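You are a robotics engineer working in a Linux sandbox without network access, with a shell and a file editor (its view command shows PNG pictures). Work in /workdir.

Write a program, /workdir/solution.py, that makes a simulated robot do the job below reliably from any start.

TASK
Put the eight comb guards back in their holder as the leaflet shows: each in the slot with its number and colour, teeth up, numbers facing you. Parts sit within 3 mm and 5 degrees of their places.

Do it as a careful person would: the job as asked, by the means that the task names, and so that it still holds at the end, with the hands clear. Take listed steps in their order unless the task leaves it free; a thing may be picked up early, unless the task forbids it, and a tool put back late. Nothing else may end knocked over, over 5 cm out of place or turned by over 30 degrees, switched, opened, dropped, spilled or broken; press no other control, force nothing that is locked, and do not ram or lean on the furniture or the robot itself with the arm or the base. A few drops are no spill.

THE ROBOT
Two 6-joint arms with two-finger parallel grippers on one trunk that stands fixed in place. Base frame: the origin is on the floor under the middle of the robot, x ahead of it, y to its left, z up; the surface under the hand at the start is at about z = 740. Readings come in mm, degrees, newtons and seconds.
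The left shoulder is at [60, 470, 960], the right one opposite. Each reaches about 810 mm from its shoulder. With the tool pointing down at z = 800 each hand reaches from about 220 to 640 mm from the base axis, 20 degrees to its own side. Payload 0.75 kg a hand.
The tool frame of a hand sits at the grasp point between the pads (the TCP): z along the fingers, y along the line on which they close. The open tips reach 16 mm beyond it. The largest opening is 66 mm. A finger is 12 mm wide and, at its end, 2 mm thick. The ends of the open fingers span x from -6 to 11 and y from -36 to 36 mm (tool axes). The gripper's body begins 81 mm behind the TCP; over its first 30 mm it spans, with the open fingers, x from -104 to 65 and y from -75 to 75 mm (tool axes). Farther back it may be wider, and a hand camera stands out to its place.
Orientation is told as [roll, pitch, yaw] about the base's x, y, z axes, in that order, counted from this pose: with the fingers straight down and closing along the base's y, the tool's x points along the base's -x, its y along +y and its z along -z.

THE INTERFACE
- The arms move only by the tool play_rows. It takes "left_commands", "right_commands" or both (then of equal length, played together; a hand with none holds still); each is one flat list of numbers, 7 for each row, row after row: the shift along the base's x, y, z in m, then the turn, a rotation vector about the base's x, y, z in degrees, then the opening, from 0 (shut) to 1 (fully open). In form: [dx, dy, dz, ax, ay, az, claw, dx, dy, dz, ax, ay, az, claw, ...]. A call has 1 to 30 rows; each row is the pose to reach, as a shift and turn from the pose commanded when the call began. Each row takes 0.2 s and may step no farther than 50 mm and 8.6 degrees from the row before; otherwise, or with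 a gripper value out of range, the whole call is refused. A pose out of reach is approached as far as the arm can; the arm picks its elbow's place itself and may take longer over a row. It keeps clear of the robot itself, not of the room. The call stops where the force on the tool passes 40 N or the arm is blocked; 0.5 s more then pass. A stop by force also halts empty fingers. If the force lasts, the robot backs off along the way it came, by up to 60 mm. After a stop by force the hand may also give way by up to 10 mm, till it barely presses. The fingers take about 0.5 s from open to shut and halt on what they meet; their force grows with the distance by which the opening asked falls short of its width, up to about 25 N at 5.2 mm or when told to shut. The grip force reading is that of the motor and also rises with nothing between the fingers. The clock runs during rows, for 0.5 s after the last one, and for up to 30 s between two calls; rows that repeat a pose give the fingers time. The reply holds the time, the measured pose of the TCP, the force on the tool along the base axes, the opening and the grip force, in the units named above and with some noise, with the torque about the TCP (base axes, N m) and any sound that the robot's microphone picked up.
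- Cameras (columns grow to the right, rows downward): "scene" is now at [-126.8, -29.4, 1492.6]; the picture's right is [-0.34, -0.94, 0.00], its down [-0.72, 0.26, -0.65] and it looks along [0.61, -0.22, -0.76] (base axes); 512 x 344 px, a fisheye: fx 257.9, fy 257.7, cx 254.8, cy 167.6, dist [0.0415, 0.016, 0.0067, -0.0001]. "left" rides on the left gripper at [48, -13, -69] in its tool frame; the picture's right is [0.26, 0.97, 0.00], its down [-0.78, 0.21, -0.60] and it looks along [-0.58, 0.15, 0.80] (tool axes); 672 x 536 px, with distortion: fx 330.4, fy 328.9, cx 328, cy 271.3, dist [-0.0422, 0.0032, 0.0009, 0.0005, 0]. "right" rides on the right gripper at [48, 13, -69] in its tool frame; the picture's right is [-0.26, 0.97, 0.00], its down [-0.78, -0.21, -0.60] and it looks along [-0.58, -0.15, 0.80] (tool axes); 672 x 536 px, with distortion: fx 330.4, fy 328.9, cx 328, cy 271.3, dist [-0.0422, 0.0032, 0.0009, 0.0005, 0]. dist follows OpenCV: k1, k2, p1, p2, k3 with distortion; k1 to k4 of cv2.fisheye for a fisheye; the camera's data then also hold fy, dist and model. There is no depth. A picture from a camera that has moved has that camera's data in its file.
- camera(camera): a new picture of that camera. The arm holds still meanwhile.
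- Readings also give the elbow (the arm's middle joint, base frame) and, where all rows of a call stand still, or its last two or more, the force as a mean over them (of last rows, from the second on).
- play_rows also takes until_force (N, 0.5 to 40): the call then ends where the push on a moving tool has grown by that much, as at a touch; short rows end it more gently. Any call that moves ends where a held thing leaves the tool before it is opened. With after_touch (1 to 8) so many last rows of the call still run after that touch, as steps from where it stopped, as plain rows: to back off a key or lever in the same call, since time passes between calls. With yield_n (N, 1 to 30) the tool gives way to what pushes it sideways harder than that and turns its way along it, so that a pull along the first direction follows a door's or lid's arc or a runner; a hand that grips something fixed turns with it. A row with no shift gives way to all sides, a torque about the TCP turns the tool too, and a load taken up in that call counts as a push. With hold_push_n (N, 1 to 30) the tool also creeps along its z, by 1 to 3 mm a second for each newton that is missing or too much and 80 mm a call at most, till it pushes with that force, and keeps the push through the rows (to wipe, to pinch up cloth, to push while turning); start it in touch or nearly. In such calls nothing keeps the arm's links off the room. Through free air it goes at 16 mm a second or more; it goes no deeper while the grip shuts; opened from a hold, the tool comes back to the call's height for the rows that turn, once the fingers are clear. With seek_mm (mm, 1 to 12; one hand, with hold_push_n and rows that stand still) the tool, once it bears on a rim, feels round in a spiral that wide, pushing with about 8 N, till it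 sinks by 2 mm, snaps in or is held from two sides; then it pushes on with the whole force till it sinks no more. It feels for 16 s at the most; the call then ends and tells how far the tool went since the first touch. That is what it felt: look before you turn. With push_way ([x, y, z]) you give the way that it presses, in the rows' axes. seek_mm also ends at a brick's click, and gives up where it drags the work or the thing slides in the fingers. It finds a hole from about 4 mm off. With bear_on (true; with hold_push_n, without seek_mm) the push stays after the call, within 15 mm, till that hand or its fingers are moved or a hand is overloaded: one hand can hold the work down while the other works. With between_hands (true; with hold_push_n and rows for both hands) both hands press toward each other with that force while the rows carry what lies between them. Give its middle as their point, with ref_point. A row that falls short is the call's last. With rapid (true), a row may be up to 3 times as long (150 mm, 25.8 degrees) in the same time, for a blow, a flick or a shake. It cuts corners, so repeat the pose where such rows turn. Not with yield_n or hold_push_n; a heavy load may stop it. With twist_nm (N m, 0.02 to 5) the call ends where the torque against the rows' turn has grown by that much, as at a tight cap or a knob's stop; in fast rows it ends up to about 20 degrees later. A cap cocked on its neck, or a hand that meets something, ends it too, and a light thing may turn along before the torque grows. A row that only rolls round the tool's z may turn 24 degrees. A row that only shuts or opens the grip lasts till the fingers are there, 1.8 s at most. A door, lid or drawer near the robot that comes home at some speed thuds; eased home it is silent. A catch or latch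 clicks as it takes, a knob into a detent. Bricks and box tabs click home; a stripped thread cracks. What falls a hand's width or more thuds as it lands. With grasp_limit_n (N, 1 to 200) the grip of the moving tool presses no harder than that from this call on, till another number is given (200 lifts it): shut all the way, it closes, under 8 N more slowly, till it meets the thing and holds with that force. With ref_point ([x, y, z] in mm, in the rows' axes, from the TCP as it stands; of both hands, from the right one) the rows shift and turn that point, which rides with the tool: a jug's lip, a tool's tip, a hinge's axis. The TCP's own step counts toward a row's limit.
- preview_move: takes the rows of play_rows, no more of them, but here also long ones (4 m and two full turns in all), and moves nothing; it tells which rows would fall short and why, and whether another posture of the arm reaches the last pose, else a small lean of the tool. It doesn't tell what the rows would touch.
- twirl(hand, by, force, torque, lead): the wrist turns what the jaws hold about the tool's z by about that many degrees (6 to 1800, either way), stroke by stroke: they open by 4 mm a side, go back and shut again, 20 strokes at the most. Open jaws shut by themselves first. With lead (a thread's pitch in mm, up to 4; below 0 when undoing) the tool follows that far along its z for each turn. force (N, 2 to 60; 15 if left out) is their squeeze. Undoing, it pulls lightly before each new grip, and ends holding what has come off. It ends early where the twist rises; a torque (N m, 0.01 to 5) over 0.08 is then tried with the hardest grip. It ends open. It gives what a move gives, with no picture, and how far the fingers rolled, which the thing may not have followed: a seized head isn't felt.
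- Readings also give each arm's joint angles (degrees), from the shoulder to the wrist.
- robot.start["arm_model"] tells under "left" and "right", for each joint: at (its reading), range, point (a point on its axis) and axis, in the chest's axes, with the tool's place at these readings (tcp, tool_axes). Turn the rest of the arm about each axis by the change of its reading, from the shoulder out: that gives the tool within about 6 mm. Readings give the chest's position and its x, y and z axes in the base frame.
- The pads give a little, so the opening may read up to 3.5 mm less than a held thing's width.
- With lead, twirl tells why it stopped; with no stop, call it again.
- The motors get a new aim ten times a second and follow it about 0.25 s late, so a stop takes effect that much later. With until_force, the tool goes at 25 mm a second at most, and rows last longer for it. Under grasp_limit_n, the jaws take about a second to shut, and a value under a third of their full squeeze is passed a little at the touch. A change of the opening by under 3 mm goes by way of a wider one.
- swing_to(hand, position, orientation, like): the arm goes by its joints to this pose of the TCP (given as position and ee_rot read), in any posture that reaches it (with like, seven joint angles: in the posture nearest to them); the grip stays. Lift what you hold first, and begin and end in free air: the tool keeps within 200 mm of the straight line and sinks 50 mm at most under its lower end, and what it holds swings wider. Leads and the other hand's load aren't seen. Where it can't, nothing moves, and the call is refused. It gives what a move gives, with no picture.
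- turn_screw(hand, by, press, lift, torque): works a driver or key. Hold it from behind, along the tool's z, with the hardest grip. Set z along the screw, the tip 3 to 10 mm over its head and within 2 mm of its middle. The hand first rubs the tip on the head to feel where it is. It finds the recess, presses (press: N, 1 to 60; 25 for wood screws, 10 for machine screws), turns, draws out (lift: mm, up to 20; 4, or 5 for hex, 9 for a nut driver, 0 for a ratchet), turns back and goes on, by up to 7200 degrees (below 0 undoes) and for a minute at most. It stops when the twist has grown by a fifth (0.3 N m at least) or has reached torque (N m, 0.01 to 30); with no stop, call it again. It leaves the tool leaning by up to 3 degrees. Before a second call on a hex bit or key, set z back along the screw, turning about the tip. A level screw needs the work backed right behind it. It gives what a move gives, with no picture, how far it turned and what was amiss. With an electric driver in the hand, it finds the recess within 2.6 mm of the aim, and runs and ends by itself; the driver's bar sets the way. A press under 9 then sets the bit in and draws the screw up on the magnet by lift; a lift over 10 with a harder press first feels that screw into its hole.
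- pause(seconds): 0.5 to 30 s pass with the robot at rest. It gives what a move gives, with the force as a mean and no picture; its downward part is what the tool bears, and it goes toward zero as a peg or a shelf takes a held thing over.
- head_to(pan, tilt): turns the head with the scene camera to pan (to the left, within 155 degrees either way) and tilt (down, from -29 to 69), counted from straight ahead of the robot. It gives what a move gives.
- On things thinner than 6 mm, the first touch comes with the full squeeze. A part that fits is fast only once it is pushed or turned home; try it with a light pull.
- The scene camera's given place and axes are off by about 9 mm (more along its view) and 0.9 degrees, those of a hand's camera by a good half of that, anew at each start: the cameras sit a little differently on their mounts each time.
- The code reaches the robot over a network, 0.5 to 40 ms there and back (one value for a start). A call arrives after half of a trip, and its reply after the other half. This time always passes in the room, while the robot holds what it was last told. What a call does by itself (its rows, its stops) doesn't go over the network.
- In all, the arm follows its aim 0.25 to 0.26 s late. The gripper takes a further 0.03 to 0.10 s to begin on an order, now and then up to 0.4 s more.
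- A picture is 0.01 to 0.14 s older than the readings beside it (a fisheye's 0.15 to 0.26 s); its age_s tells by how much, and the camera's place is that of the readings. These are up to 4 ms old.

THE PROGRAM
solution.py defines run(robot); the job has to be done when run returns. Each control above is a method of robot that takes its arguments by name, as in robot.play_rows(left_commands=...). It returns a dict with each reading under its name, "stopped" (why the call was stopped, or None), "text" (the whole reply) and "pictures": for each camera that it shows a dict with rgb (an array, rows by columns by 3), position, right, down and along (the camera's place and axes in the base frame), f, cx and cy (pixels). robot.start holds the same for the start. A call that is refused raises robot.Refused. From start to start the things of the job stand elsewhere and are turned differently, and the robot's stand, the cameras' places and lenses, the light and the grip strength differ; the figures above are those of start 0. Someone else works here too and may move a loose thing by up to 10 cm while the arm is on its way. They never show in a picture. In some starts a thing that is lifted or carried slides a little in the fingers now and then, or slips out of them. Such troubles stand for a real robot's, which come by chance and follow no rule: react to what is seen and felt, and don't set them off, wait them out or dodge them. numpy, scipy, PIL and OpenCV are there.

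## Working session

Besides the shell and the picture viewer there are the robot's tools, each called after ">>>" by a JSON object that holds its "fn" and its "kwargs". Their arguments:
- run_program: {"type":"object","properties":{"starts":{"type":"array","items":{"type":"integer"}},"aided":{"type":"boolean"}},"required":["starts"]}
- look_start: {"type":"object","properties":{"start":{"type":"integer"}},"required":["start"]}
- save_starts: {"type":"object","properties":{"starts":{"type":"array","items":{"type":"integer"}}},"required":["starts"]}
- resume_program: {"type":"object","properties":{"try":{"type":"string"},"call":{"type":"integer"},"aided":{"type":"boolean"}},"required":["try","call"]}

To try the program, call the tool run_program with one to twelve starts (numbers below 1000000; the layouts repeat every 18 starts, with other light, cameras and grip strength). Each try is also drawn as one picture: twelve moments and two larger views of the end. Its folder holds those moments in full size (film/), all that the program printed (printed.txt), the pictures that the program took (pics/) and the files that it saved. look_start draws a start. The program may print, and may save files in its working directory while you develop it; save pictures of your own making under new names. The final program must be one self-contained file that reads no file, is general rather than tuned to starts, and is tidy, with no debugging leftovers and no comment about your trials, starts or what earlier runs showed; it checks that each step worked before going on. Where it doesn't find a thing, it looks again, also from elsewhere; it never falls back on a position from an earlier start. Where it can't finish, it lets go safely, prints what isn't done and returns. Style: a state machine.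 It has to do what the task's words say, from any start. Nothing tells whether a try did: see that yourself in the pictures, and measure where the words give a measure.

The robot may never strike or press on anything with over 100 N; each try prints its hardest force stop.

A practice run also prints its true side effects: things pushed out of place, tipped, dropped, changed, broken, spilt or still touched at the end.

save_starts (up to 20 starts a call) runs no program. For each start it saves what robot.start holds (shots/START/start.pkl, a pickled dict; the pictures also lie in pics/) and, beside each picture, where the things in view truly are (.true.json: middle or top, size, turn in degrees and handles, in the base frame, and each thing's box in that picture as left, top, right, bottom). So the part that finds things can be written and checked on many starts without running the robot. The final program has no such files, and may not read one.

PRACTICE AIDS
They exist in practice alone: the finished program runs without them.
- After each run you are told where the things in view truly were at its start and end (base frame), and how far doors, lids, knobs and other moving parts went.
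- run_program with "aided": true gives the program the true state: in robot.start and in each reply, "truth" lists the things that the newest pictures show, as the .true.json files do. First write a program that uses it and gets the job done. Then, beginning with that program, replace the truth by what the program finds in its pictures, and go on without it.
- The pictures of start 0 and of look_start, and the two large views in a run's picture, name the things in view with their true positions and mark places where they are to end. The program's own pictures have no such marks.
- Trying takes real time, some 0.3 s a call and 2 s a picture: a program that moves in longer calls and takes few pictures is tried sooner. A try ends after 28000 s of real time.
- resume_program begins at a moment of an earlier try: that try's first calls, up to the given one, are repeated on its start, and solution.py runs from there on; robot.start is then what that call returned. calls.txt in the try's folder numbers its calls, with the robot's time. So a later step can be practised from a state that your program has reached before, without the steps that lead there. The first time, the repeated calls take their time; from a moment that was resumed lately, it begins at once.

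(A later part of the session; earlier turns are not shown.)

```bash
cd /workdir; cat src/h_job.py
```

```text
# ---------------------------------------------------------------- the job

MOST_MOVES = 9
SURE, LIKELY, FAINT = 0.6, 0.48, 0.3


class Job:
    """The state machine. Each state is a method that returns the next state, or None at the end."""

    def __init__(self, robot):
        self.robot = robot
        self.arms = [Arm(robot, name) for name in SIDES]
        self.chance = np.random.default_rng(0)
        self.room = self.planner = self.scene_camera = None
        self.move = self.waiting = self.goal = self.guard_seen = self.holder_seen = None
        self.holding = False
        self.hints = {number: [] for number in LEAFLET_ORDER}
        self.marks = {}
        self.moves = dict.fromkeys(LEAFLET_ORDER, 0)
        self.searches = dict.fromkeys(LEAFLET_ORDER, 0)
        self.setbacks = self.inspections = 0

    def run(self):
        state = self.find_holder
        while state is not None:
            try:
                state = state()
            except (Setback, self.robot.Refused) as trouble:
                print(f"{state.__name__}: {trouble}")
                self.setbacks += 1
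                state = None if self.setbacks > 50 else self.recover if self.setbacks < 40 else self.finish
        undone = [NAMES[number] for number in LEAFLET_ORDER if self.room is None or number not in self.room.seated]
        print("Not in the holder: " + ", ".join(undone) if undone else "All eight guards are in the holder.")

    # ---- states

    def find_holder(self):
        for arm in self.arms:
            arm.swing(arm.rest)
            arm.parked = True
        for pan, tilt in ((0, 50), (-15, 50), (15, 50), (0, 40), (0, 60)):
            self.robot.head_to(pan=pan, tilt=tilt)
            picture = self.scene()
            (holder, holder_score), (leaflet, leaflet_score) = find_fixtures(picture)
            if min(holder_score, leaflet_score) > 0.8:
                self.room, self.scene_camera = Room(holder, leaflet, free_width(picture, holder)), picture.camera
                self.planner = Planner(self.room, self.arms)
                return self.calibrate
        print("The holder and its leaflet are not to be seen.")
        return None

    def calibrate(self):
        """Learn how each camera sits on its hand and how each arm's readings are off, by looking at the holder."""
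        sightings = []
        for arm in self.arms:
            self.learn_mount(arm)
            for _ in range(3):
                for joints in self.holder_views(arm):
                    self.travel(arm, joints)
                    fit = sight_holder(arm.look(), self.room.holder)
                    if fit.share > 0.45:
                        sightings.append((arm.side, arm.joints, inverse(arm.tool) @ fit.pose))
                sightings = self.learn_faults(sightings)
                if sum(side == arm.side for side, _, _ in sightings) >= 5:
                    break
            else:
                print(f"The {arm.name} hand can't make out the holder.")
                return self.finish
        return self.overview

    def overview(self):
        """With the arms out of the way, see whether the loose guards are still where they were."""
        self.park_all()
        picture = self.scene()
        for number in set(LEAFLET_ORDER) - self.room.seated:
            points = patches(picture, number, self.room)
            if number in self.room.guards:
                middle = middle_of(self.room.guards[number])
                mark = next((point for point in points if length(point - middle) < 55), np.zeros(3))
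                if length(mark - self.marks.get(number, mark if mark.any() else middle)) > 12:
                    self.forget(number)
                self.marks[number] = mark
            if number not in self.room.guards:
                self.hints[number] = points[:1] + self.hints[number] + points[1:3]
        return self.search if self.missing() else self.choose

    def search(self):
        """Look closely wherever a missing guard's colour was seen, and then all over the table."""
        right, left = self.room.sides
        sweep = [np.array([x, y, TABLE]) for y in np.linspace(left - 160, right + 160, 5) for x in (340, 600)]
        followed = []
        while self.missing():
            leads = [(number, point) for number in self.missing() for point in self.hints[number]
                     if not any(other == number and length(point - done) < 35 for other, done in followed)]
            if leads and len(followed) < 30:
                followed.append(min(leads, key=lambda lead: self.is_explained(lead[1])))
                self.examine(*followed[-1])
            elif sweep:
                self.notice(self.look_at(sweep.pop(), 290))
            else:
                for number in self.missing():
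                    self.searches[number] += 1
                    self.hints[number] = []
                return self.overview
        return self.choose

    def choose(self):
        """Plan the next move for the first guard, in the leaflet's order, that isn't in its slot."""
        for number in LEAFLET_ORDER:
            if number in self.room.loose and self.moves[number] < MOST_MOVES:
                self.move, self.waiting = self.planner.next_move(number)
                if self.move is not None and self.moves[self.move.number] < MOST_MOVES:
                    self.moves[self.move.number] += 1
                    return self.approach
                self.moves[number] += MOST_MOVES // 2 + 1
                self.forget(number)
                return self.overview
        return self.inspect

    def approach(self):
        """Bring the open hand near the guard, and see that the guard is still there."""
        number, arm, grasp = self.move.number, self.move.arm, self.move.grasp
        expected = self.room.guards[number]
        self.goal = arm, expected @ grasp.hold
        self.travel(arm, self.lookout(arm, expected @ grasp.hold))
        arm.set_opening(grasp.opening)
        self.guard_seen = place = self.sight_guard(arm.look(), number, expected)
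        if max(unlike(place, expected)) > 9:
            return self.choose
        arm.go(place @ grasp.hold @ shift(-HOVER * Z), place @ grasp.hold @ shift(-22 * Z))
        return self.grip

    def grip(self):
        number, arm, grasp = self.move.number, self.move.arm, self.move.grasp
        place = self.sight_guard(arm.look(), number, self.guard_seen)
        if max(unlike(place, self.guard_seen)) > 9:
            raise Setback(f"the {NAMES[number]} guard has moved")
        arm.go(place @ grasp.hold @ shift(-14 * Z), place @ grasp.hold, step=5)
        self.move.grasp = replace(grasp, hold=inverse(place) @ arm.tool)
        arm.set_opening(0, rows=3)
        if abs(arm.opening + 1 - grasp.width) > 6:
            self.forget(number)
            raise Setback(f"the fingers missed the {NAMES[number]} guard")
        self.holding = True
        self.marks.pop(number, None)
        arm.go(shift(LIFT * Z) @ arm.tool, step=5)
        self.check_hold()
        return self.carry

    def carry(self):
        self.move = move = self.planner.move_held(self.move, self.waiting)
        if move.cost >= NEVER:
            self.let_go()
            raise Setback(f"there is no place for the {NAMES[move.number]} guard as it is held")
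        tool = move.target @ move.grasp.hold
        self.goal = move.arm, tool
        tool = shift((RIM + 8) * Z) @ tool @ shift(-30 * Z) if move.to_slot else shift(LIFT * Z) @ tool
        self.travel(move.arm, move.arm.aim(tool))
        if self.check_hold()[1]:
            return self.carry
        return self.insert if move.to_slot else self.set_down

    def set_down(self):
        move, arm = self.move, self.move.arm
        arm.go(shift(6 * Z) @ move.target @ move.grasp.hold, step=5)
        if self.check_hold()[1]:
            arm.go(shift(LIFT * Z) @ arm.tool)
            return self.carry
        for depth in (2, 5):
            tool = shift(-depth * Z) @ move.target @ move.grasp.hold
            arm.go(tool, step=2)
            if arm.tool[2, 3] > tool[2, 3] + 1.5:
                break
        return self.release

    def insert(self):
        """Line the guard up over its slot by sight and lower it in; if it catches, lift it and line up again."""
        move, arm = self.move, self.move.arm
        self.holder_seen = self.room.holder
        for aside in (0, 0.6, -0.6, 1.2, -1.2):
            for _ in range(4):
                error, slid = self.hold_over_slot(RIM + 4, aside)
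                if slid or (np.abs(error) < (1.2, 1.5, 0.9, 0.4, 0.8, 2.5)).all():
                    break
            for height in () if slid else (RIM - 5, 0):
                error, slid = self.hold_over_slot(height, aside * (height > 0))
                if slid or abs(error[5]) > 2.6 or length(error[:3]) > 3.5:
                    break
            else:
                if not slid:
                    return self.release
            arm.go(shift(max(RIM + 6 - self.height_in_slot(), 0) * Z) @ arm.tool, step=4)
            if slid:
                arm.go(arm.tool @ shift(-30 * Z))
                return self.carry
        self.move = self.planner.put_away(move.number, arm, move.grasp, self.waiting)
        raise Setback(f"the {NAMES[move.number]} guard won't go into its slot")

    def release(self):
        """Let go, draw back and see how the guard stands."""
        move, arm = self.move, self.move.arm
        place = arm.tool @ inverse(move.grasp.hold)
        self.holding, self.goal = False, None
        self.room.guards[move.number] = self.room.slot(move.number) if move.to_slot else settled(move.number, place)
        arm.set_opening(SNUG if move.to_slot else move.grasp.opening, rows=4)
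        arm.go(shift(Z) @ arm.tool @ shift(-HOVER * Z), step=6)
        picture = arm.look()
        if move.to_slot:
            self.check_seat(picture, move.number)
        else:
            self.sight_guard(picture, move.number, self.room.guards[move.number])
        return self.overview

    def recover(self):
        """Get the hands into free air after a setback, and go on from what is there."""
        if self.room is None:
            return self.find_holder
        if self.goal is not None:
            self.planner.shunned.append(self.goal)
            self.goal = None
        for arm in self.arms:
            if not arm.parked:
                self.withdraw(arm)
        if self.holding:
            self.check_hold()
            return self.carry
        return self.overview if all(arm.faults.any() for arm in self.arms) else self.calibrate

    def inspect(self):
        """Look the filled holder over once more."""
        self.inspections += 1
        for side in SIDES.values():
            numbers = [number for number in self.room.seated if slot(number)[1, 3] * side > 0]
            if numbers:
                picture = self.look_at(carry(self.room.holder, np.array([(10, 60 * side, 55)]))[0], 200,
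                                       facing=self.room.holder[:3, 0])
                for number in numbers:
                    self.check_seat(picture, number, glance=True)
        undone = [number for number in set(LEAFLET_ORDER) - self.room.seated
                  if self.moves[number] < MOST_MOVES and self.searches[number] < 2]
        return self.overview if undone and self.inspections < 4 else self.finish

    def finish(self):
        if self.holding:
            self.let_go()
        self.park_all()

    # ---- moving

    def travel(self, arm, joints):
        """Take this arm to these joint angles; only one arm is out at a time."""
        for other in self.arms:
            if other is not arm:
                self.park(other)
        self.steer(arm, joints)

    def steer(self, arm, joints):
        solids, without = hand_solids(arm.side, arm.opening), []
        carrying = self.holding and arm is self.move.arm
        if carrying:
            without = [self.move.number]
            solids += [Solid(carry(inverse(self.move.grasp.hold), part.corners)) for part in guard_solids(self.move.number)]
        stops = [arm.joints] + find_way(arm, joints, Bodies(solids), self.room.obstacles(without), keep_high=not carrying)
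        arm.follow(np.concatenate([joint_steps(start, end) for start, end in zip(stops, stops[1:])]))

    def park(self, arm):
        if not arm.parked:
            self.steer(arm, arm.rest)
            arm.swing(arm.rest)
            arm.parked = True

    def park_all(self):
        for arm in self.arms:
            self.park(arm)

    def withdraw(self, arm):
        """Back the hand out of whatever it is near, lift it, and take up the robot's commanded pose again."""
        carrying = self.holding and arm is self.move.arm
        if carrying and arm.opening < self.move.grasp.width - 7:
            self.lose_hold()
        elif not carrying and arm.tool[2, 3] < TABLE + 110:
            arm.set_opening(max(arm.opening + 4, NARROW if self.move is None else self.move.grasp.opening), rows=2)
            arm.go(arm.tool @ shift(-25 * Z))
        arm.go(shift(np.clip(TABLE + (110 if self.holding else 140) - arm.tool[2, 3], 1, None) * Z) @ arm.tool)
        arm.swing(np.clip(arm.joints, *STOPS))

    def let_go(self):
        """Lower the held guard onto whatever is under it and open the hand."""
        move, arm = self.move, self.move.arm
        solids = hand_solids(arm.side, arm.opening)
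        solids += [Solid(carry(inverse(move.grasp.hold), part.corners)) for part in guard_solids(move.number)]
        way = shift(np.outer(np.arange(0, 300, 2), -Z)) @ arm.tool
        arm.go(way[(Bodies(solids).clearance(way, self.room.obstacles([move.number])) < 1).argmax()], step=5)
        self.lose_hold()
        arm.set_opening(move.grasp.opening, rows=4)
        self.withdraw(arm)

    def lookout(self, arm, tool):
        """Joint angles on the way to this grip from which the guard is in view, with the hand still high."""
        tools = np.array([shift(up * Z) @ tool @ shift(-back * Z) for up in (0, 20, 40, 60) for back in (HOVER, 75, 100)])
        hand, joints = hand_bodies(arm.side, WIDE), arm.aim(tools)
        good = ((leeway(joints) > 0) & (np.abs(joints - joints[0]).max(1) < 50) & (hand.clearance(tools, [GUARD_LAYER]) > 3)
                & (hand.clearance(tools, self.room.obstacles(), 12) >= 12))
        return joints[good.argmax()]

    def hold_over_slot(self, height, aside):
        """Bring the guard to this height over its seat; gives how far it is seen to be off, and whether it slid."""
        move, arm = self.move, self.move.arm
        seat = shift((aside, 0, height)) @ inverse(self.room.holder) @ move.target
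        arm.go(self.holder_seen @ seat @ move.grasp.hold, step=4)
        picture, slid = self.check_hold()
        place = arm.tool @ inverse(move.grasp.hold)
        self.holder_seen = self.sight_holder_near(picture, {**self.room.guards, move.number: place})
        return gap(self.holder_seen @ seat, place), slid

    def height_in_slot(self):
        return (self.move.arm.tool @ inverse(self.move.grasp.hold))[2, 3] - self.move.target[2, 3]

    # ---- looking

    def scene(self):
        self.robot.pause(seconds=0.5)
        picture = Picture(self.robot.camera(camera="scene")["pictures"]["scene"], self.scene_camera)
        picture.wood = np.median(np.r_[table_colours(picture), self.arms[0].woods[:1]], 0)
        return picture

    def learn_mount(self, arm):
        best = 0
        for x, y in ((330, 300), (300, 200), (380, 380)):
            self.travel(arm, joints_for(arm.side, pose(about(Y, 20) @ DOWN, (x, y * arm.side, 950))))
            shots = []
            for opening in (40, 66):
                arm.set_opening(opening)
                picture = arm.look()
                picture.clear[:] = 1
                shots.append((picture, arm.opening))
            mount, quality = calibrate_mount(arm.side, shots)
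            if quality > best:
                arm.mount, best = mount, quality
            if best > 0.8:
                break

    def holder_views(self, arm):
        """Seven postures, as unlike as may be, from which the hand sees the holder."""
        count = 2500
        heading, lean, roll, back = self.chance.uniform((0, 0, 0, 130), (360, 60, 360, 260), (count, 4)).T
        tools = pose(about(Z, heading) @ about(Y, -lean) @ about(Z, roll) @ DOWN, self.room.holder[:3, 3] + 20 * Z)
        tools = tools @ shift(-18 * X - np.outer(back, Z))
        joints = joints_for(arm.side, tools)
        able = (leeway(joints) > 8) & (joints[:, 2] > 36) & (np.abs(joints[:, 5]) < 130)
        joints = joints[able][hand_bodies(arm.side, 66).clearance(tools[able], self.room.obstacles() + [GUARD_LAYER]) > 38]
        if len(joints) < 7:
            raise Setback(f"the {arm.name} hand can't get near the holder")
        spread = joints * (4, 4, 3, 1, 2, 0.3)
        chosen = [length(spread - np.median(spread, 0)).argmin()]
        while len(chosen) < 7:
            chosen.append(length(spread[:, None] - spread[chosen]).min(1).argmax())
        return sorted(joints[chosen], key=lambda angles: angles[5])

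    def learn_faults(self, sightings):
        """Bring the arms, the holder and the scene camera into agreement; gives the sightings that agree."""
        while len(sightings) >= 3:
            holder, faults, misses = solve_faults(self.room.holder, sightings)
            if misses.max() < 6:
                change = holder @ inverse(self.room.holder)
                self.room.holder, self.room.leaflet = holder, change @ self.room.leaflet
                self.scene_camera = change @ self.scene_camera
                for arm in self.arms:
                    arm.faults = faults[arm.side]
                break
            del sightings[misses.argmax()]
        return sightings

    def look_at(self, point, distance, facing=None, avoid=()):
        """A hand's picture of this point, if possible along the facing direction and not from the avoided ones."""
        heading, lean, roll, scale = self.chance.uniform((0, 15, 0, 0.85), (360, 48, 360, 1.25), (1500, 4)).T
        cameras = pose(about(Z, heading) @ about(Y, -lean) @ about(Z, roll) @ DOWN, point) @ shift(np.outer(-distance * scale, Z))
        rays = cameras[:, :3, 2]
        cost = scale + sum(ramp(angle_between(rays, ray), 45, 0) for ray in avoid)
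        if facing is not None:
            cost = cost + 2 * ramp(np.abs(rays @ facing), 0.55, 0)
        for solid, place in self.room.holder_parts() + [(LEAFLET_SOLID, self.room.leaflet)]:
            local = carry(inverse(place), np.r_[[point], cameras[:, :3, 3]])
            cost = cost + 2 * solid.hides(local[0], local[1:], 0)
        views = []
        for arm in self.arms:
            tools = cameras @ inverse(arm.mount)
            joints = joints_for(arm.side, tools)
            able = np.flatnonzero((leeway(joints) > 6) & (joints[:, 2] > 36))
            able = able[hand_bodies(arm.side, 66).clearance(tools[able], self.room.obstacles() + [GUARD_LAYER], 20) >= 20]
            total = cost + np.abs(joints - arm.joints).max(1) / 150 + 0.4 * ramp(leeway(joints), 20, 5) + 0.2 * arm.parked
            views += [(total[index], arm, tools[index]) for index in able]
        if not views:
            return None
        _, arm, tool = min(views, key=lambda view: view[0])
        self.travel(arm, arm.aim(tool))
        if arm.opening < SNUG:
            arm.set_opening(66)
        return arm.look()

    def missing(self):
        order = sorted(LEAFLET_ORDER, key=lambda number: NAMES[number] == "white")
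        return [number for number in order if number not in self.room.guards and self.searches[number] < 2]

    def forget(self, number):
        if number in self.room.guards:
            self.hints[number] = [middle_of(self.room.guards.pop(number))]
        self.room.seated.discard(number)

    def is_explained(self, point):
        return any(length(point - middle_of(place)) < 45 for place in self.room.guards.values())

    def spotter(self, picture, number):
        return Spotter(picture, number, self.room.things(without=[number]))

    def accept(self, number, place):
        self.room.guards[number], self.hints[number] = settled(number, place), []

    def fits_at(self, picture, number, point):
        """The best fit of a guard near this point, and how much better it is than any that is turned otherwise."""
        spotter = self.spotter(picture, number)
        fits = spotter.search(point, rests(number)[:1])
        if fits[0].share < SURE + 0.05:
            fits = sorted(fits + spotter.search(point, rests(number)[1:]), key=lambda fit: -fit.share)
        best = fits[0]
        if not spotter.has_its_colour(best.pose) or best.seen < 150:
            best = replace(best, met=0)
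        return best, best.share - max((fit.share for fit in fits if unlike(fit.pose, best.pose)[0] > 25), default=0)

    def notice(self, picture, but=None):
        """Take note of missing guards in a hand's picture: of those that are plain to see, and of hints."""
        for number in self.missing() if picture is not None else ():
            points = patches(picture, number, self.room)[:2]
            self.hints[number] += [point for point in points if length(point - picture.camera[:3, 3]) < 480]
            for point in points if number != but else ():
                if (length(point - picture.camera[:3, 3]) < 270 and picture.shows(picture.project(point[None]), 60)[0]
                        and not self.is_explained(point)):
                    fit, lead = self.fits_at(picture, number, point)
                    if fit.share > SURE + 0.05 and lead > 0.12:
                        self.accept(number, fit.pose)
                        break

    def examine(self, number, point):
        """Look at this point from up to three sides till the guard's pose is plain."""
        rays, looks, facing = [], [], None
        for _ in range(3):
            picture = self.look_at(point, 185, facing, rays)
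            if picture is None:
                break
            rays.append(picture.camera[:3, 2])
            self.notice(picture, but=number)
            near = [other for other in patches(picture, number, self.room) if length(other - point) < 70]
            if not near and not looks:
                return
            if near and length(near[0] - self.room.slot(number)[:3, 3]) < 70 and self.check_seat(picture, number):
                return
            point = near[0] if near else point
            fit, lead = self.fits_at(picture, number, point)
            if fit.share > SURE and lead > 0.08:
                return self.accept(number, fit.pose)
            if fit.share < FAINT and self.is_explained(point) and len(looks) > 0:
                return
            looks.append((fit, picture, point))
            facing = fit.pose[:3, 0] if abs(fit.pose[2, 0]) < 0.5 else None
        looks.sort(key=lambda look: -look[0].share)
        fits = [look[0] for look in looks]
        for _, picture, point in looks[:2]:
            if max(fit.share for fit in fits) < SURE - 0.05:
                spotter = self.spotter(picture, number)
                fits += [fit for fit in spotter.search_anyhow(point)[:1] if fit.seen > 150 and spotter.has_its_colour(fit.pose)]
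        best = max(fits, key=lambda fit: fit.share, default=None)
        if best is not None and best.share > LIKELY:
            self.accept(number, best.pose)

    def sight_guard(self, picture, number, expected):
        """The pose of a guard that the hand is near; if it isn't there, that is a setback."""
        spotter = self.spotter(picture, number)
        level = any(angle_between(expected[2, :3], rest[2, :3]) < 4 for rest in rests(number))
        fit = spotter.track(expected, Z, (-16, -8, 0, 8, 16), level)
        if number < 3 and expected[2, 2] > 0.9:
            other = spotter.track(turned(fit.pose, Z, 180), Z, (0,), level, enough=0)
            fit = other if other.share > fit.share + 0.05 else fit
        if fit.share < FAINT or not spotter.has_its_colour(fit.pose):
            self.forget(number)
            self.notice(picture)
            raise Setback(f"the {NAMES[number]} guard isn't where it was")
        self.accept(number, fit.pose)
        return fit.pose

    def sight_holder_near(self, picture, guards):
        """The holder's pose as this picture shows it, which differs from the known one by the arm's error."""
        blockers = [(solid, place) for number, place in guards.items() for solid in guard_solids(number)]
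        fit = fit_shape(picture, holder_shape(), self.room.holder, (7, 5, 3, 2, 2), (0.5, 1.5), blockers, level=True)
        return fit.pose if fit.share > FAINT else self.room.holder

    def lose_hold(self):
        move = self.move
        self.room.guards[move.number] = move.arm.tool @ inverse(move.grasp.hold)
        self.forget(move.number)
        self.hints[move.number][0][2] = TABLE + 15
        self.holding, self.goal = False, None

    def check_hold(self):
        """See how the guard sits in the fingers; gives the picture and whether it has slid."""
        move, arm = self.move, self.move.arm
        if arm.opening < move.grasp.width - 7:
            self.lose_hold()
            raise Setback(f"the {NAMES[move.number]} guard has slipped out")
        picture, expected = arm.look(), arm.tool @ inverse(move.grasp.hold)
        spotter = self.spotter(picture, move.number)
        fit = spotter.track(expected, arm.tool[:3, 1], (-40, -30, -20, -12, -6, 0, 6, 12, 20, 30, 40), enough=0.5)
        if fit.share < FAINT:
            return picture, False
        move.grasp = replace(move.grasp, hold=inverse(fit.pose) @ arm.tool)
        return picture, max(unlike(fit.pose, expected)) > 4

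    def check_seat(self, picture, number, glance=False):
        """Whether the guard is seen to stand in its slot; at a glance, only a plain fault counts."""
        if picture is None:
            return True
        seat = self.sight_holder_near(picture, {**self.room.guards, number: self.room.slot(number)}) @ slot(number)
        spotter = self.spotter(picture, number)
        fit = spotter.track(seat, seat[:3, 1], (-30, -20, -10, 0, 10, 20, 30), enough=LIKELY)
        degrees, mm = unlike(fit.pose, seat)
        coloured = spotter.has_its_colour(fit.pose)
        if (degrees < 4 and mm < 2.8 and fit.share > FAINT and coloured) or (glance and fit.share < SURE and coloured):
            self.room.guards[number] = self.room.slot(number)
            self.room.seated.add(number)
            return True
        self.forget(number)
        if fit.share > LIKELY and coloured:
            self.accept(number, fit.pose)
        return False


def run(robot):
    Job(robot).run()
```

```bash
cd /workdir; cat src/e_arm.py src/f_room.py
```

```text
# ---------------------------------------------------------------- the arms

class Setback(Exception):
    """A step didn't go as planned."""


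def joint_lag(side, joints):
    """How far gravity pulls each joint off its command, and how far friction makes it trail."""
    elbow, wrist, hand = levers(side, joints)
    sag = np.array([0, 0.29 + 1.46 * elbow[1] + 1.73 * wrist[1], 1.67 * wrist[2] - 0.09,
                    4.9 * hand[3], 3.1 * hand[4], 0])
    drag = np.array([0.16, 0.69 + 1.24 * elbow[1] + 0.71 * wrist[1], 1.57 * abs(wrist[2]), 0.17, 0.23, 0.17])
    return sag, drag


class Arm:
    """One arm. Its joints are what the motors read; its tool is where the hand truly is, as far as known."""

    def __init__(self, robot, name):
        self.robot, self.name, self.side = robot, name, SIDES[name]
        self.mount = nominal_mount(self.side)
        self.command = None
        self.claw = 1.0
        self.faults = np.zeros(len(FAULT_DOUBT))
        self.woods = np.array([(0.4, 0.25, 0.12)], np.float32)
        self.rest = joints_for(self.side, pose(DOWN, (250, 470 * self.side, 1050)))
        self.parked = False
        self.read(robot.start)

    def read(self, reply):
        axes = Rotation.from_euler("xyz", reply[self.name + "_ee_rot"], degrees=True).as_matrix() @ DOWN
        self.joints = joints_for(self.side, pose(axes, reply[self.name + "_position"]))
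        self.opening = reply[self.name + "_width"]

    @property
    def tool(self):
        return true_tool(self.side, self.joints, self.faults)

    def aim(self, tool):
        """The joint readings at which the hand truly has this pose."""
        wanted = tool
        for _ in range(4):
            joints = joints_for(self.side, wanted)
            wanted = tool @ inverse(true_tool(self.side, joints, self.faults)) @ tool_at(self.side, joints)
        return joints_for(self.side, wanted)

    def swing(self, joints):
        """Go through free air by the robot's own means; this also tells what pose is commanded."""
        tool = tool_at(self.side, joints)
        angles = Rotation.from_matrix(tool[:3, :3] @ DOWN).as_euler("xyz", degrees=True)
        reply = self.robot.swing_to(hand=self.name, position=tool[:3, 3].tolist(), orientation=angles.tolist(),
                                    like=np.insert(joints, 2, 0).tolist())
        self.read(reply)
        self.command = joints

    def play(self, commands, claws=None):
        """Send joint commands as rows, with more rows where a step is too long."""
        rows, last = [], self.command
        for command, claw in zip(np.clip(commands, *STOPS), [self.claw] * len(commands) if claws is None else claws):
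            count = 1
            while True:
                parts = np.linspace(last, command, count + 1)
                steps = gap(tool_at(self.side, parts[:-1]), tool_at(self.side, parts[1:]))
                if length(steps[:, :3]).max() < 8.3 and length(steps[:, 3:]).max() < 48:
                    break
                count += 1
            rows += [(part, claw) for part in parts[1:]]
            last = command
        for first in range(0, len(rows), 30):
            joints, claws = map(np.array, zip(*rows[first:first + 30]))
            start, tools = tool_at(self.side, self.command), tool_at(self.side, joints)
            flat = np.c_[(tools[:, :3, 3] - start[:3, 3]) / 1000, turn_of(tools[:, :3, :3] @ start[:3, :3].T), claws]
            reply = self.robot.play_rows(**{self.name + "_commands": flat.ravel().tolist()})
            self.read(reply)
            self.command, self.claw = joints[-1], claws[-1]
            if reply["stopped"] or "out of reach" in reply["text"]:
                self.command = self.joints - joint_lag(self.side, self.joints)[0]
                raise Setback(f"the {self.name} arm didn't get there: {reply['stopped'] or 'out of reach'}")

    def follow(self, path):
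        """Take the joints along the path, leading each by what it trails."""
        path = np.r_[[self.joints], path]
        steps = np.diff(path, axis=0)
        moving = np.abs(steps).sum(0) > 0.04
        commands, heading = [], np.zeros(6)
        for start, step in zip(path, steps):
            turned = np.where(np.abs(step) > 1e-3, np.sign(step), heading) * moving
            sag, drag = joint_lag(self.side, start + step)
            if (turned != heading)[1:3].any() or not commands:
                commands.append(start - sag + 0.9 * drag * turned)
            heading = turned
            commands.append(start + step - sag + drag * heading)
        self.parked = False
        self.play(commands + [commands[-1], path[-1] - sag])

    def go(self, *tools, step=10.0):
        """Move the hand on straight ways through these poses."""
        way = [self.tool]
        for tool in tools:
            way += list(straight(way[-1], tool, step, max(2.0, step / 5)))
        self.follow(self.aim(np.array(way[1:])))

    def set_opening(self, opening, rows=1):
        claws = np.linspace(min(self.claw, self.opening / 66), opening / 66, rows + 1)[1:]
        self.play([self.command] * (rows + 1), np.r_[claws, claws[-1]].clip(0, 1))

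    def look(self):
        tool = self.tool
        picture = Picture(self.robot.camera(camera=self.name)["pictures"][self.name], tool @ self.mount)
        picture.blank_fingers(tool, self.opening)
        if len(self.woods) < 6000:
            self.woods = np.r_[self.woods, table_colours(picture)]
        picture.wood = np.median(self.woods, 0)
        return picture


# ---------------------------------------------------------------- keeping clear

class Bodies:
    """Convex bodies that move together, with how far each extends in many directions."""

    def __init__(self, solids):
        count = np.arange(90)
        height, angle = 1 - (2 * count + 1) / 90, count * 2.39996
        spread = np.c_[np.sqrt(1 - height ** 2) * np.cos(angle), np.sqrt(1 - height ** 2) * np.sin(angle), height]
        faces = np.concatenate([solid.planes[:, :3] for solid in solids])
        self.directions = unit(np.unique(np.r_[spread, faces].round(2), axis=0)).astype(np.float32)
        self.extents = np.array([(solid.corners @ self.directions.T).max(0) for solid in solids], np.float32)
        self.corners = np.concatenate([solid.corners for solid in solids])
        self.firsts = np.cumsum([0] + [len(solid.corners) for solid in solids[:-1]])

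    def clearance(self, frames, obstacles, enough=60.0):
        """For each pose, how far at least the bodies stay from the obstacles, which are (solid, pose) pairs."""
        shape, frames = frames.shape[:-2], frames.reshape(-1, 4, 4)
        least, undo = np.full(len(frames), float(enough)), inverse(frames)
        low, high = self.corners.min(0), self.corners.max(0)
        for solid, place in obstacles:
            centre = solid.corners.mean(0)
            local = carry(undo, carry(place, centre[None]))[:, 0]
            near = np.flatnonzero(length(local - local.clip(low, high)) < least + length(solid.corners - centre).max())
            planes = (solid.planes @ inverse(place) @ frames[near]).astype(np.float32)
            heights = planes[..., :3] @ self.corners.T.astype(np.float32) + planes[..., 3:]
            apart = np.minimum.reduceat(heights, self.firsts, -1).max(1)
            close = apart.min(1) < least[near]
            near, apart = near[close], apart[close]
            local = carry(undo[near] @ place, solid.corners).astype(np.float32)
            beyond = ((local @ self.directions.T).min(1)[:, None] - self.extents).max(2)
            least[near] = np.minimum(least[near], np.maximum(apart, beyond).min(1))
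        return least.reshape(shape)


def finger_solids(opening):
    corners = np.array([(x, y, 16.7) for x in (-3, 9) for y in (-0.2, 2.2)]
                       + [(x, y, -45) for x in (-26, 27) for y in (6, 29)]) + opening / 2 * Y
    return [Solid(corners), Solid(corners * (1, -1, 1))]


def hand_solids(side, opening):
    lens = nominal_mount(side)[1, 3]
    return finger_solids(opening) + [
        block((-34, 34), (-opening / 2 - 32, opening / 2 + 32), (-62, -45)),
        block((-36, 34), (-76, 76), (-112, -60)),
        block((30, 68), (lens - 24, lens + 24), (-112, -60)),
        block((-106, 0), (-45, 45), (-150, -78)),
        block((-45, 45), (-45, 45), (-250, -110))]


@lru_cache(None)
def hand_bodies(side, opening):
    return Bodies(hand_solids(side, opening))


@dataclass
class Room:
    """Where things are, as far as known; the free table top lies between the two y of sides."""
    holder: np.ndarray
    leaflet: np.ndarray
    sides: tuple
    guards: dict = field(default_factory=dict)
    seated: set = field(default_factory=set)

    @property
    def loose(self):
        return set(self.guards) - self.seated

    def slot(self, number):
        return self.holder @ slot(number)

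    def has_room_at(self, point):
        behind, aside, _ = carry(inverse(self.leaflet), point[None])[0]
        return (190 < point[0] < 850 and self.sides[0] < point[1] < self.sides[1]
                and (behind < 0 or abs(aside) > LEAFLET[1] + 10))

    def furniture(self):
        right, left = self.sides
        solids = [TABLE_SOLID, *ROBOT_SOLIDS, block((0, 2000), (-2000, right), (0, 900)),
                  block((200, 2000), (left, 2000), (0, 150))]
        return [(solid, shift(TABLE * Z)) for solid in solids] + [(LEAFLET_SOLID, self.leaflet)]

    def guard_parts(self, numbers):
        return [(solid, self.guards[number]) for number in numbers for solid in guard_solids(number)]

    def holder_parts(self):
        return [(solid, self.holder) for solid in HOLDER_SOLIDS]

    def things(self, without=()):
        return self.holder_parts() + self.guard_parts(set(self.guards) - set(without))

    def obstacles(self, without=()):
        return self.furniture() + self.things(without)


def joint_steps(start, end, degrees=5.0):
    """Joint angles from start (left out) to end, easing in and out."""
    count = int(np.abs(end - start).max() / degrees * 1.3) + 2
    parts = np.arange(1, count + 1) / count
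    return start + np.outer(0.4 * parts + 0.3 * (1 - np.cos(np.pi * parts)), end - start)


def find_way(arm, goal, bodies, obstacles, keep_high):
    """Joint angles to pass on the way to the goal's, as direct as the obstacles allow.

    With keep_high the way also stays over the height of the guards, except at its ends.
    """
    def is_free(stops, margin, slack):
        path = np.concatenate([np.linspace(a, b, int(np.abs(a - b).max() / 1.5) + 2) for a, b in zip(stops, stops[1:])])
        tools = true_tool(arm.side, path, arm.faults)
        gone = np.r_[0, np.cumsum(length(np.diff(tools[:, :3, 3], axis=0)))]
        for things, wanted, slope in [(obstacles, margin, 0.2)] + [([GUARD_LAYER], 8, 0.45)] * keep_high:
            clear = bodies.clearance(tools, things, wanted)
            needed = np.minimum(clear[0] + slope * np.maximum(gone - slack, 0),
                                clear[-1] + slope * np.maximum(gone[-1] - gone - slack, 0))
            if (clear - needed.clip(max=wanted)).min() < -1.5:
                return False
        return True

    def above(joints, lift, back):
        tool = true_tool(arm.side, joints, arm.faults)
        inward = unit((shoulder(arm.side) - tool[:3, 3]) * (1, 1, 0))
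        return np.clip(arm.aim(shift(lift * Z + back * inward) @ tool), *STOPS)

    def ways():
        yield [goal]
        for lift in (25, 50, 80, 120, 170, 230):
            for back in (0, 40, 100):
                first, middle, last = (above(joints, lift, back) for joints in (start, (start + goal) / 2, goal))
                yield from ([middle, goal], [first, goal], [last, goal], [first, last, goal],
                            [first, above((first + last) / 2, lift / 2, back), last, goal])

    start = arm.joints
    for margin, slack in ((22, 0), (14, 40), (8, 90)):
        for stops in ways():
            if is_free([start] + stops, margin, slack):
                return stops
    raise Setback(f"there is no free way for the {arm.name} arm")
```

```bash
cd /workdir; cat src/g_plan.py; cat dev/log.py dev/mk.sh tmp/ed.py
```

```text
# ---------------------------------------------------------------- planning

PINCH = np.array([3.0, 0, 13])
WIDE, SNUG, NARROW = 62, 50, 38
HOVER, LIFT, ELBOW_ROOM = 55.0, 22.0, 5.0
REGRASP, BLOCKED, NEVER = 1.0, 3.0, 1000.0
SPOTS = on_table(*(values.ravel() for values in np.meshgrid(
    np.arange(260, 430, 50), np.arange(-400, 401, 80), np.arange(0, 360, 20))))


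@dataclass
class Grasp:
    """The tool's pose in the guard's frame, the opening on the way in and when shut, and what speaks against it."""
    hold: np.ndarray
    opening: int
    width: float
    flaw: float = 0.0


@dataclass
class Move:
    """Take a guard with this arm and grasp to the target, which is its slot or a spot on the table."""
    number: int
    arm: Arm
    grasp: Grasp
    target: np.ndarray
    to_slot: bool
    cost: float


def leans(side):
    """Poses within the play of a slot, leaning more and more toward the arm to spare it some reach."""
    angles = np.array([0.0, 2, 4, 6])
    return pose(about(Z, -side * angles / 4) @ about(X, -side * angles), np.radians(angles)[:, None] * (0, -6 * side, FOOT[1]))


@lru_cache(None)
def grasps(number):
    """Ways to pinch a guard: across its width, or across its thickness near one end."""
    top, teeth = height_of(number), guard_solids(number)[1]
    back_at = lambda z: next(x for x in np.arange(25, 0, -0.25) if teeth.distance(np.array([x, 0, z])) <= 0)
    around, slanting = np.r_[np.arange(-180, 180, 10), 55, 65], np.arange(25, 71, 2.5)
    points = [((-1, 0, 38), 0), ((0, 0, 30), 0.05), ((0, 0, 19), 0.15), ((-3, 0, 17), 0.3), ((3, 0, 17), 0.3)]
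    points += [((-1, 0, 45), 0.15)] * (top > 58)
    kinds = [(about(Y, -around), point, WIDE, 2 * FOOT[1], flaw) for point, flaw in points]
    for way, x in ((1, -2), (-1, min(back_at(top - 9.5) - 4, 4))):
        kinds += [(about(Z, skew) @ about(Y, -way * slanting), (x, 0, top - 9.5), WIDE, 2 * FOOT[1], 0.4 + abs(skew) / 10)
                  for skew in (0, -8, 8)]
        kinds.append((about(X, around) @ about(Z, 90), (0, -14 * way, 14), NARROW, 2 * FOOT[0], 0.5))
        kinds += [(about(X, way * slanting) @ about(Z, 90), (back_at(z + 6) / 2 - 3, -14 * way, z), NARROW, back_at(z + 6) + 6, 1.0)
                  for z in (36, top - 12)]
    found, guard = [], [(solid, np.eye(4)) for solid in guard_solids(number)]
    for axes, point, opening, width, flaw in kinds:
        holds = pose(np.r_[axes @ DOWN, axes @ DOWN @ about(Z, 180)], point) @ shift(-PINCH)
        fits = ((hand_bodies(1, opening).clearance(holds, guard) > 5)
                & (hand_bodies(1, width).clearance(holds, guard) > -1.7))
        found += [Grasp(hold, opening, width, flaw) for hold in holds[fits]]
        found += [Grasp(hold, SNUG, width, flaw + 1) for hold in holds[fits] if opening == WIDE and flaw < 0.5]
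    return found


def holds_of(some):
    return np.array([grasp.hold for grasp in some]).reshape(-1, 4, 4)


def stations(tools):
    """Where the hand is while it grips at these poses, before it goes in and when it has lifted."""
    return np.stack([tools, tools @ shift(-HOVER * Z), shift(LIFT * Z) @ tools])


class Planner:
    """Chooses moves by their cost; a loose guard in the way counts as one more thing to move."""

    def __init__(self, room, arms):
        self.room, self.arms = room, arms
        self.shunned = []

    def effort(self, arm, number, tools, opening, blocked=BLOCKED, rough=False):
        """The cost of gripping or letting go of a guard with the hand at these poses."""
        cost = np.full(tools.shape[:-2], NEVER)
        able = tools[..., 2, 2] < -0.05
        able[able] = leeway(joints_for(arm.side, tools[able])) > (10 if rough else -20)
        way = stations(tools[able])
        joints = joints_for(arm.side, way) if rough else arm.aim(way)
        margin = np.where(np.abs(joints - joints[0]).max((0, 2)) < 50, leeway(joints).min(0), -1)
        kept = margin > (10 if rough else 0)
        able[able] = kept
        way, hand = way[:2, kept], hand_bodies(arm.side, opening)
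        least, plenty = (0.5, 6) if opening == SNUG else (2.5, 12)
        seated = self.room.guard_parts(self.room.seated - {number})
        fixed = hand.clearance(way, self.room.furniture()[1:] + self.room.holder_parts() + seated, plenty).min(0)
        table = hand.clearance(way[0], self.room.furniture()[:1], 16)
        total = (0.8 * ramp(margin[kept], 22, 0) ** 2 + ramp(fixed, plenty, 0) ** 2 + 0.6 * ramp(table, 16, 0) ** 2
                 + NEVER * ((fixed < least) | (table < (5 if rough else 1))))
        for other in self.room.loose - {number} if blocked else ():
            clear = hand.clearance(way, self.room.guard_parts([other]), 20).min(0)
            total += np.where(clear < ELBOW_ROOM, blocked, ramp(clear, 20, 0))
        for other, tool in self.shunned:
            apart = length(way[0, :, :3, 3] - tool[:3, 3]) + length(way[0, :, :3, :3] - tool[:3, :3]).max(1) * 100
            total += 1.2 * ramp(apart, 50, 10) * (other is arm)
        cost[able] = total
        return cost

    def picking(self, arm, number, blocked=BLOCKED):
        """The cost of each grasp of a guard where it is."""
        every = grasps(number)
        cost, openings = np.array([grasp.flaw for grasp in every]), np.array([grasp.opening for grasp in every])
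        for opening in (WIDE, SNUG, NARROW):
            tools = self.room.guards[number] @ holds_of(every)[openings == opening]
            cost[openings == opening] += self.effort(arm, number, tools, opening, blocked)
        return cost

    def inserting(self, arm, number, some, blocked=BLOCKED):
        """The cost of putting a guard into its slot with each lean and grasp; the camera has to see the slot."""
        holds = holds_of(some)
        suited = np.array([grasp.opening != NARROW for grasp in some]) & (holds[:, 2, 0] < -0.4) & (holds[:, 0, 2] > 0.4)
        cost = np.full((4, len(some)), NEVER)
        tools = self.room.slot(number) @ leans(arm.side)[:, None] @ holds[suited]
        cost[:, suited] = self.effort(arm, number, tools, SNUG, blocked) + 0.12 * np.arange(4)[:, None]
        return cost

    def free_spots(self, number):
        spots = SPOTS[[self.room.has_room_at(spot[:3, 3]) for spot in SPOTS]]
        others = self.room.things(without=[number])
        return spots[Bodies(guard_solids(number)).clearance(spots, others, 35) >= 35]

    def remaining(self, number, spots):
        """For each spot, the cost of getting a guard from there into its slot."""
        every, options = grasps(number), []
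        flaws = np.array([grasp.flaw for grasp in every])
        for arm in self.arms:
            direct = self.inserting(arm, number, every).min(0) + flaws
            useful = (flaws == 0) | (direct < min(direct.min() + 0.6, NEVER))
            options.append((self.effort(arm, number, spots @ holds_of(every)[useful, None], WIDE, rough=True), direct[useful]))
        left = np.full(len(spots), NEVER)
        for _ in range(2):
            left = np.min([(there + np.minimum(direct, (there + left).min(1) + REGRASP)[:, None]).min(0)
                           for there, direct in options], 0)
        return left

    def out_of_the_way(self, number, spots, move):
        """The cost of leaving a guard at each spot while others go into the holder, first by this move."""
        x, y, _ = carry(inverse(self.room.holder), spots[:, :3, 3]).T
        cost = 2 * BLOCKED * ((x > -220) & (np.abs(y) < 230)) + 0.8 * (np.abs(y) < 170)
        for other in self.room.loose - {number}:
            cost = cost + ramp(length(spots[:, :2, 3] - middle_of(self.room.guards[other])[:2]), 170, 60)
        hands = [(solid, place @ move.grasp.hold @ shift(-back * Z)) for solid in hand_solids(move.arm.side, WIDE)
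                 for place in (self.room.guards[move.number], move.target) for back in (0, HOVER)]
        return cost + 2 * BLOCKED * (Bodies(guard_solids(number)).clearance(spots, hands, 20) < 20)

    def to_slot(self, number, arm, some, costs, blocked=BLOCKED):
        """The cheapest move straight into the slot with one of these grasps, whose costs so far are given."""
        total = costs + self.inserting(arm, number, some, blocked)
        lean, best = np.unravel_index(total.argmin(), total.shape)
        return Move(number, arm, some[best], self.room.slot(number) @ leans(arm.side)[lean], True, total.min())

    def to_table(self, number, options, waiting):
        """The cheapest move to a free spot by one of the options, which are (cost, arm, grasp)."""
        spots = self.free_spots(number)
        left = self.remaining(number, spots) + REGRASP
        left += 0.0003 * length(spots[:, :3, 3] - self.room.guards[number][:3, 3])
        if waiting is not None:
            left = left.clip(0, 20) + self.out_of_the_way(number, spots, waiting)
        best = Move(number, None, None, None, False, NEVER)
        for cost, arm, grasp in sorted(options, key=lambda option: option[0]):
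            hopeful = np.flatnonzero(cost + left < best.cost)
            total = cost + left[hopeful] + self.effort(arm, number, spots[hopeful] @ grasp.hold, grasp.opening, NEVER, rough=True)
            if total.min(initial=NEVER) < best.cost:
                best = Move(number, arm, grasp, spots[hopeful[total.argmin()]], False, total.min())
        return best

    def put_away(self, number, arm, grasp, waiting):
        """The cheapest move that leaves a held guard on the table, upright if that can be done."""
        best = self.to_table(number, [(0, arm, grasp)], waiting)
        if best.cost < NEVER:
            return best
        places = np.concatenate([self.free_spots(number) @ rest for rest in rests(number)])
        total = self.effort(arm, number, places @ grasp.hold, grasp.opening, NEVER)
        total += 0.002 * length(places[:, :3, 3] - arm.tool[:3, 3])
        return Move(number, arm, grasp, places[total.argmin()], False, total.min())

    def move_for(self, number, waiting):
        """The cheapest move of this guard: toward its slot, or out of the way of a waiting move."""
        every = grasps(number)
        costs = [self.picking(arm, number) for arm in self.arms]
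        moves = [self.to_slot(number, arm, every, cost) for arm, cost in zip(self.arms, costs) if waiting is None]
        if all(move.cost > np.min(costs) + REGRASP for move in moves):
            moves.append(self.to_table(number, [(cost, arm, grasp) for arm, some in zip(self.arms, costs)
                                                for cost, grasp in zip(some, every) if cost < NEVER], waiting))
        return min(moves, key=lambda move: move.cost)

    def move_held(self, move, waiting):
        """The move to go on with, now that it is known how the guard sits in the hand."""
        number, arm, grasp = move.number, move.arm, move.grasp
        if move.to_slot:
            best = self.to_slot(number, arm, [grasp], 0, NEVER)
        else:
            cost = self.effort(arm, number, (move.target @ grasp.hold)[None], grasp.opening, NEVER)[0]
            best = replace(move, cost=cost if cost < 1 else NEVER)
        return best if best.cost < NEVER else self.put_away(number, arm, grasp, waiting)

    def in_the_way(self, move):
        """The loose guards that the hand would touch in this move."""
        hand = hand_bodies(move.arm.side, move.grasp.opening)
        way = stations(np.stack([self.room.guards[move.number], move.target]) @ move.grasp.hold)[:2]
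        return [other for other in sorted(self.room.loose - {move.number}, key=LEAFLET_ORDER.index)
                if hand.clearance(way, self.room.guard_parts([other]), ELBOW_ROOM).min() < ELBOW_ROOM]

    def shut_in(self, move):
        """The loose guards that would be hard to get at once this move has filled its slot."""
        room = self.room
        later = Planner(replace(room, guards={**room.guards, move.number: move.target}, seated=room.seated | {move.number}),
                        self.arms)
        ease = lambda planner, other: min(planner.picking(arm, other, blocked=0).min() for arm in self.arms)
        return [other for other in room.loose - {move.number}
                if length(room.guards[other][:3, 3] - move.target[:3, 3]) < 280 and ease(later, other) > ease(self, other) + 0.7]

    def next_move(self, number, waiting=None, chain=()):
        """The next move toward getting this guard into its slot, and the move that it clears the way for."""
        move = self.move_for(number, waiting)
        if move.cost >= NEVER:
            return None, None
        first = self.in_the_way(move) + (self.shut_in(move) if move.to_slot else [])
        for other in first:
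            if other not in chain and len(chain) < 3:
                found = self.next_move(other, move, chain + (number,))
                if found[0] is not None:
                    return found
        return (None, None) if self.in_the_way(move) else (move, waiting)
# ---- dev tracing
def _d(m):
    if m is None or m.grasp is None: return str(m)
    h=m.grasp.hold; p=carry(h,PINCH[None])[0]; w=m.grasp.opening!=NARROW
    return '%s %s %s%d@%d%s o%d >%s'%(NAMES[m.number],m.arm.name,'W' if w else 'T',round(np.degrees(np.arctan2(h[0 if w else 1,2],-h[2,2]))),round(p[2]),'u' if h[2,0]<0 else 'o',m.grasp.opening,'SLOT' if m.to_slot else '(%d,%d)'%tuple(m.target[:2,3]))+' [%.1f]'%m.cost
_T=open('trace.txt','w'); _R=[None]
def tr(*a): print('%3d'%_R[0].n,*a,file=_T,flush=True)
def _wrap(cls,name,after):
    f=getattr(cls,name)
    def g(s,*a,**k):
        t=_tm.process_time()
        try: r=f(s,*a,**k)
        except Exception as e:
            if cls is Job and not a: tr('!!',name,repr(e))
            raise
        after(s,a,k,r,_tm.process_time()-t); return r
    g.__name__=name; setattr(cls,name,g)
_f1=lambda v:' '.join('%.1f'%x for x in v)
for _n in 'find_holder calibrate overview search approach grip carry set_down insert release recover inspect'.split():
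    _wrap(Job,_n,lambda s,a,k,r,t,n=_n:(tr(n,'->',r and r.__name__,'%.0fs'%t,_d(s.move) if n=='carry' else ('open %.1f'%s.move.arm.opening if n=='grip' else ('dz %.1f'%s.height_in_slot() if n=='set_down' else ''))),note('state',name=n,n=_R[0].n,room=s.room and dict(H=s.room.holder,L=s.room.leaflet,sides=s.room.sides,G=dict(s.room.guards),seated=set(s.room.seated)))))
_wrap(Job,'choose',lambda s,a,k,r,t:tr('== choose',r.__name__,_d(s.move),'*' if s.waiting else '','%.0fs'%t))
def _trk(s,a,k,r,t):
    tr('   track',s.picture.n,NAMES[s.number],'%.2f/%d'%(r.share,r.seen),_f1(gap(a[0]@shift(MIDDLE),r.pose@shift(MIDDLE))),'%.1fs'%t); note('fit',n=s.picture.n,what=s.number,pose=r.pose,expected=a[0],share=r.share,blockers=[(b.corners,p) for b,p in s.blockers],wood=s.picture.wood)
_wrap(Spotter,'track',_trk)
_wrap(Spotter,'search_anyhow',lambda s,a,k,r,t:tr('   anyhow',s.picture.n,NAMES[s.number],'%.2f'%r[0].share,_f1(middle_of(r[0].pose)),_f1(r[0].pose[2,:3]),'%.0fs'%t))
def _fa(s,a,k,r,t):
    tr('   fits_at',a[0].n,NAMES[a[1]],'%.2f lead %.2f'%(r[0].share,r[1]),_f1(middle_of(r[0].pose)),'up',_f1(r[0].pose[2,:3]),'%.1fs'%t); note('fit',n=a[0].n,what=a[1],pose=r[0].pose,share=r[0].share,wood=a[0].wood)
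_wrap(Job,'fits_at',_fa)
_wrap(Job,'hold_over_slot',lambda s,a,k,r,t:tr('  over',a,_f1(r[0]),r[1],'q',_f1(s.move.arm.joints[1:3])))
_wrap(Job,'check_seat',lambda s,a,k,r,t:tr('  seat',NAMES[a[1]],r))
_wrap(Job,'forget',lambda s,a,k,r,t:tr('  forget',NAMES[a[0]]))
_wrap(Job,'learn_faults',lambda s,a,k,r,t:tr('  faults',len(r),_f1(s.room.holder[:2,3])))
_fs=fit_shape
def fit_shape(picture,shape,place,*a,**k):
    r=_fs(picture,shape,place,*a,**k)
    if shape is holder_shape() and k.get('level'):
        tr('   holder',picture.n,'%.2f/%d'%(r.share,r.seen),_f1(gap(place,r.pose))); note('hfit',n=picture.n,pose=r.pose)
    return r
def run(robot):
    robot=Rec(robot); _R[0]=robot
    try: Job(robot).run()
    finally: dump(); print('cpu %.0f'%_tm.process_time())
#!/bin/sh
cd /workdir; cat src/*.py dev/rec.py "$@" > solution.py
def sub(f,a,b,c=1):
    f='/workdir/'+(f if '/' in f else 'src/'+f); s=open(f).read(); assert s.count(a)>=1,(f,a)
    assert c==0 or s.count(a)==1,('many',f,a)
    open(f,'w').write(s.replace(a,b))
def between(f,a,b,new):
    f='/workdir/'+(f if '/' in f else 'src/'+f); s=open(f).read(); assert s.count(a)==1,(f,a,s.count(a)); i=s.index(a); j=s.index(b,i+1) if b else len(s)
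    open(f,'w').write(s[:i]+new+s[j:])
A,B,C,D,E,F,G,J='a_geometry.py b_shapes.py c_vision.py d_finding.py e_arm.py f_room.py g_plan.py h_job.py'.split()
```

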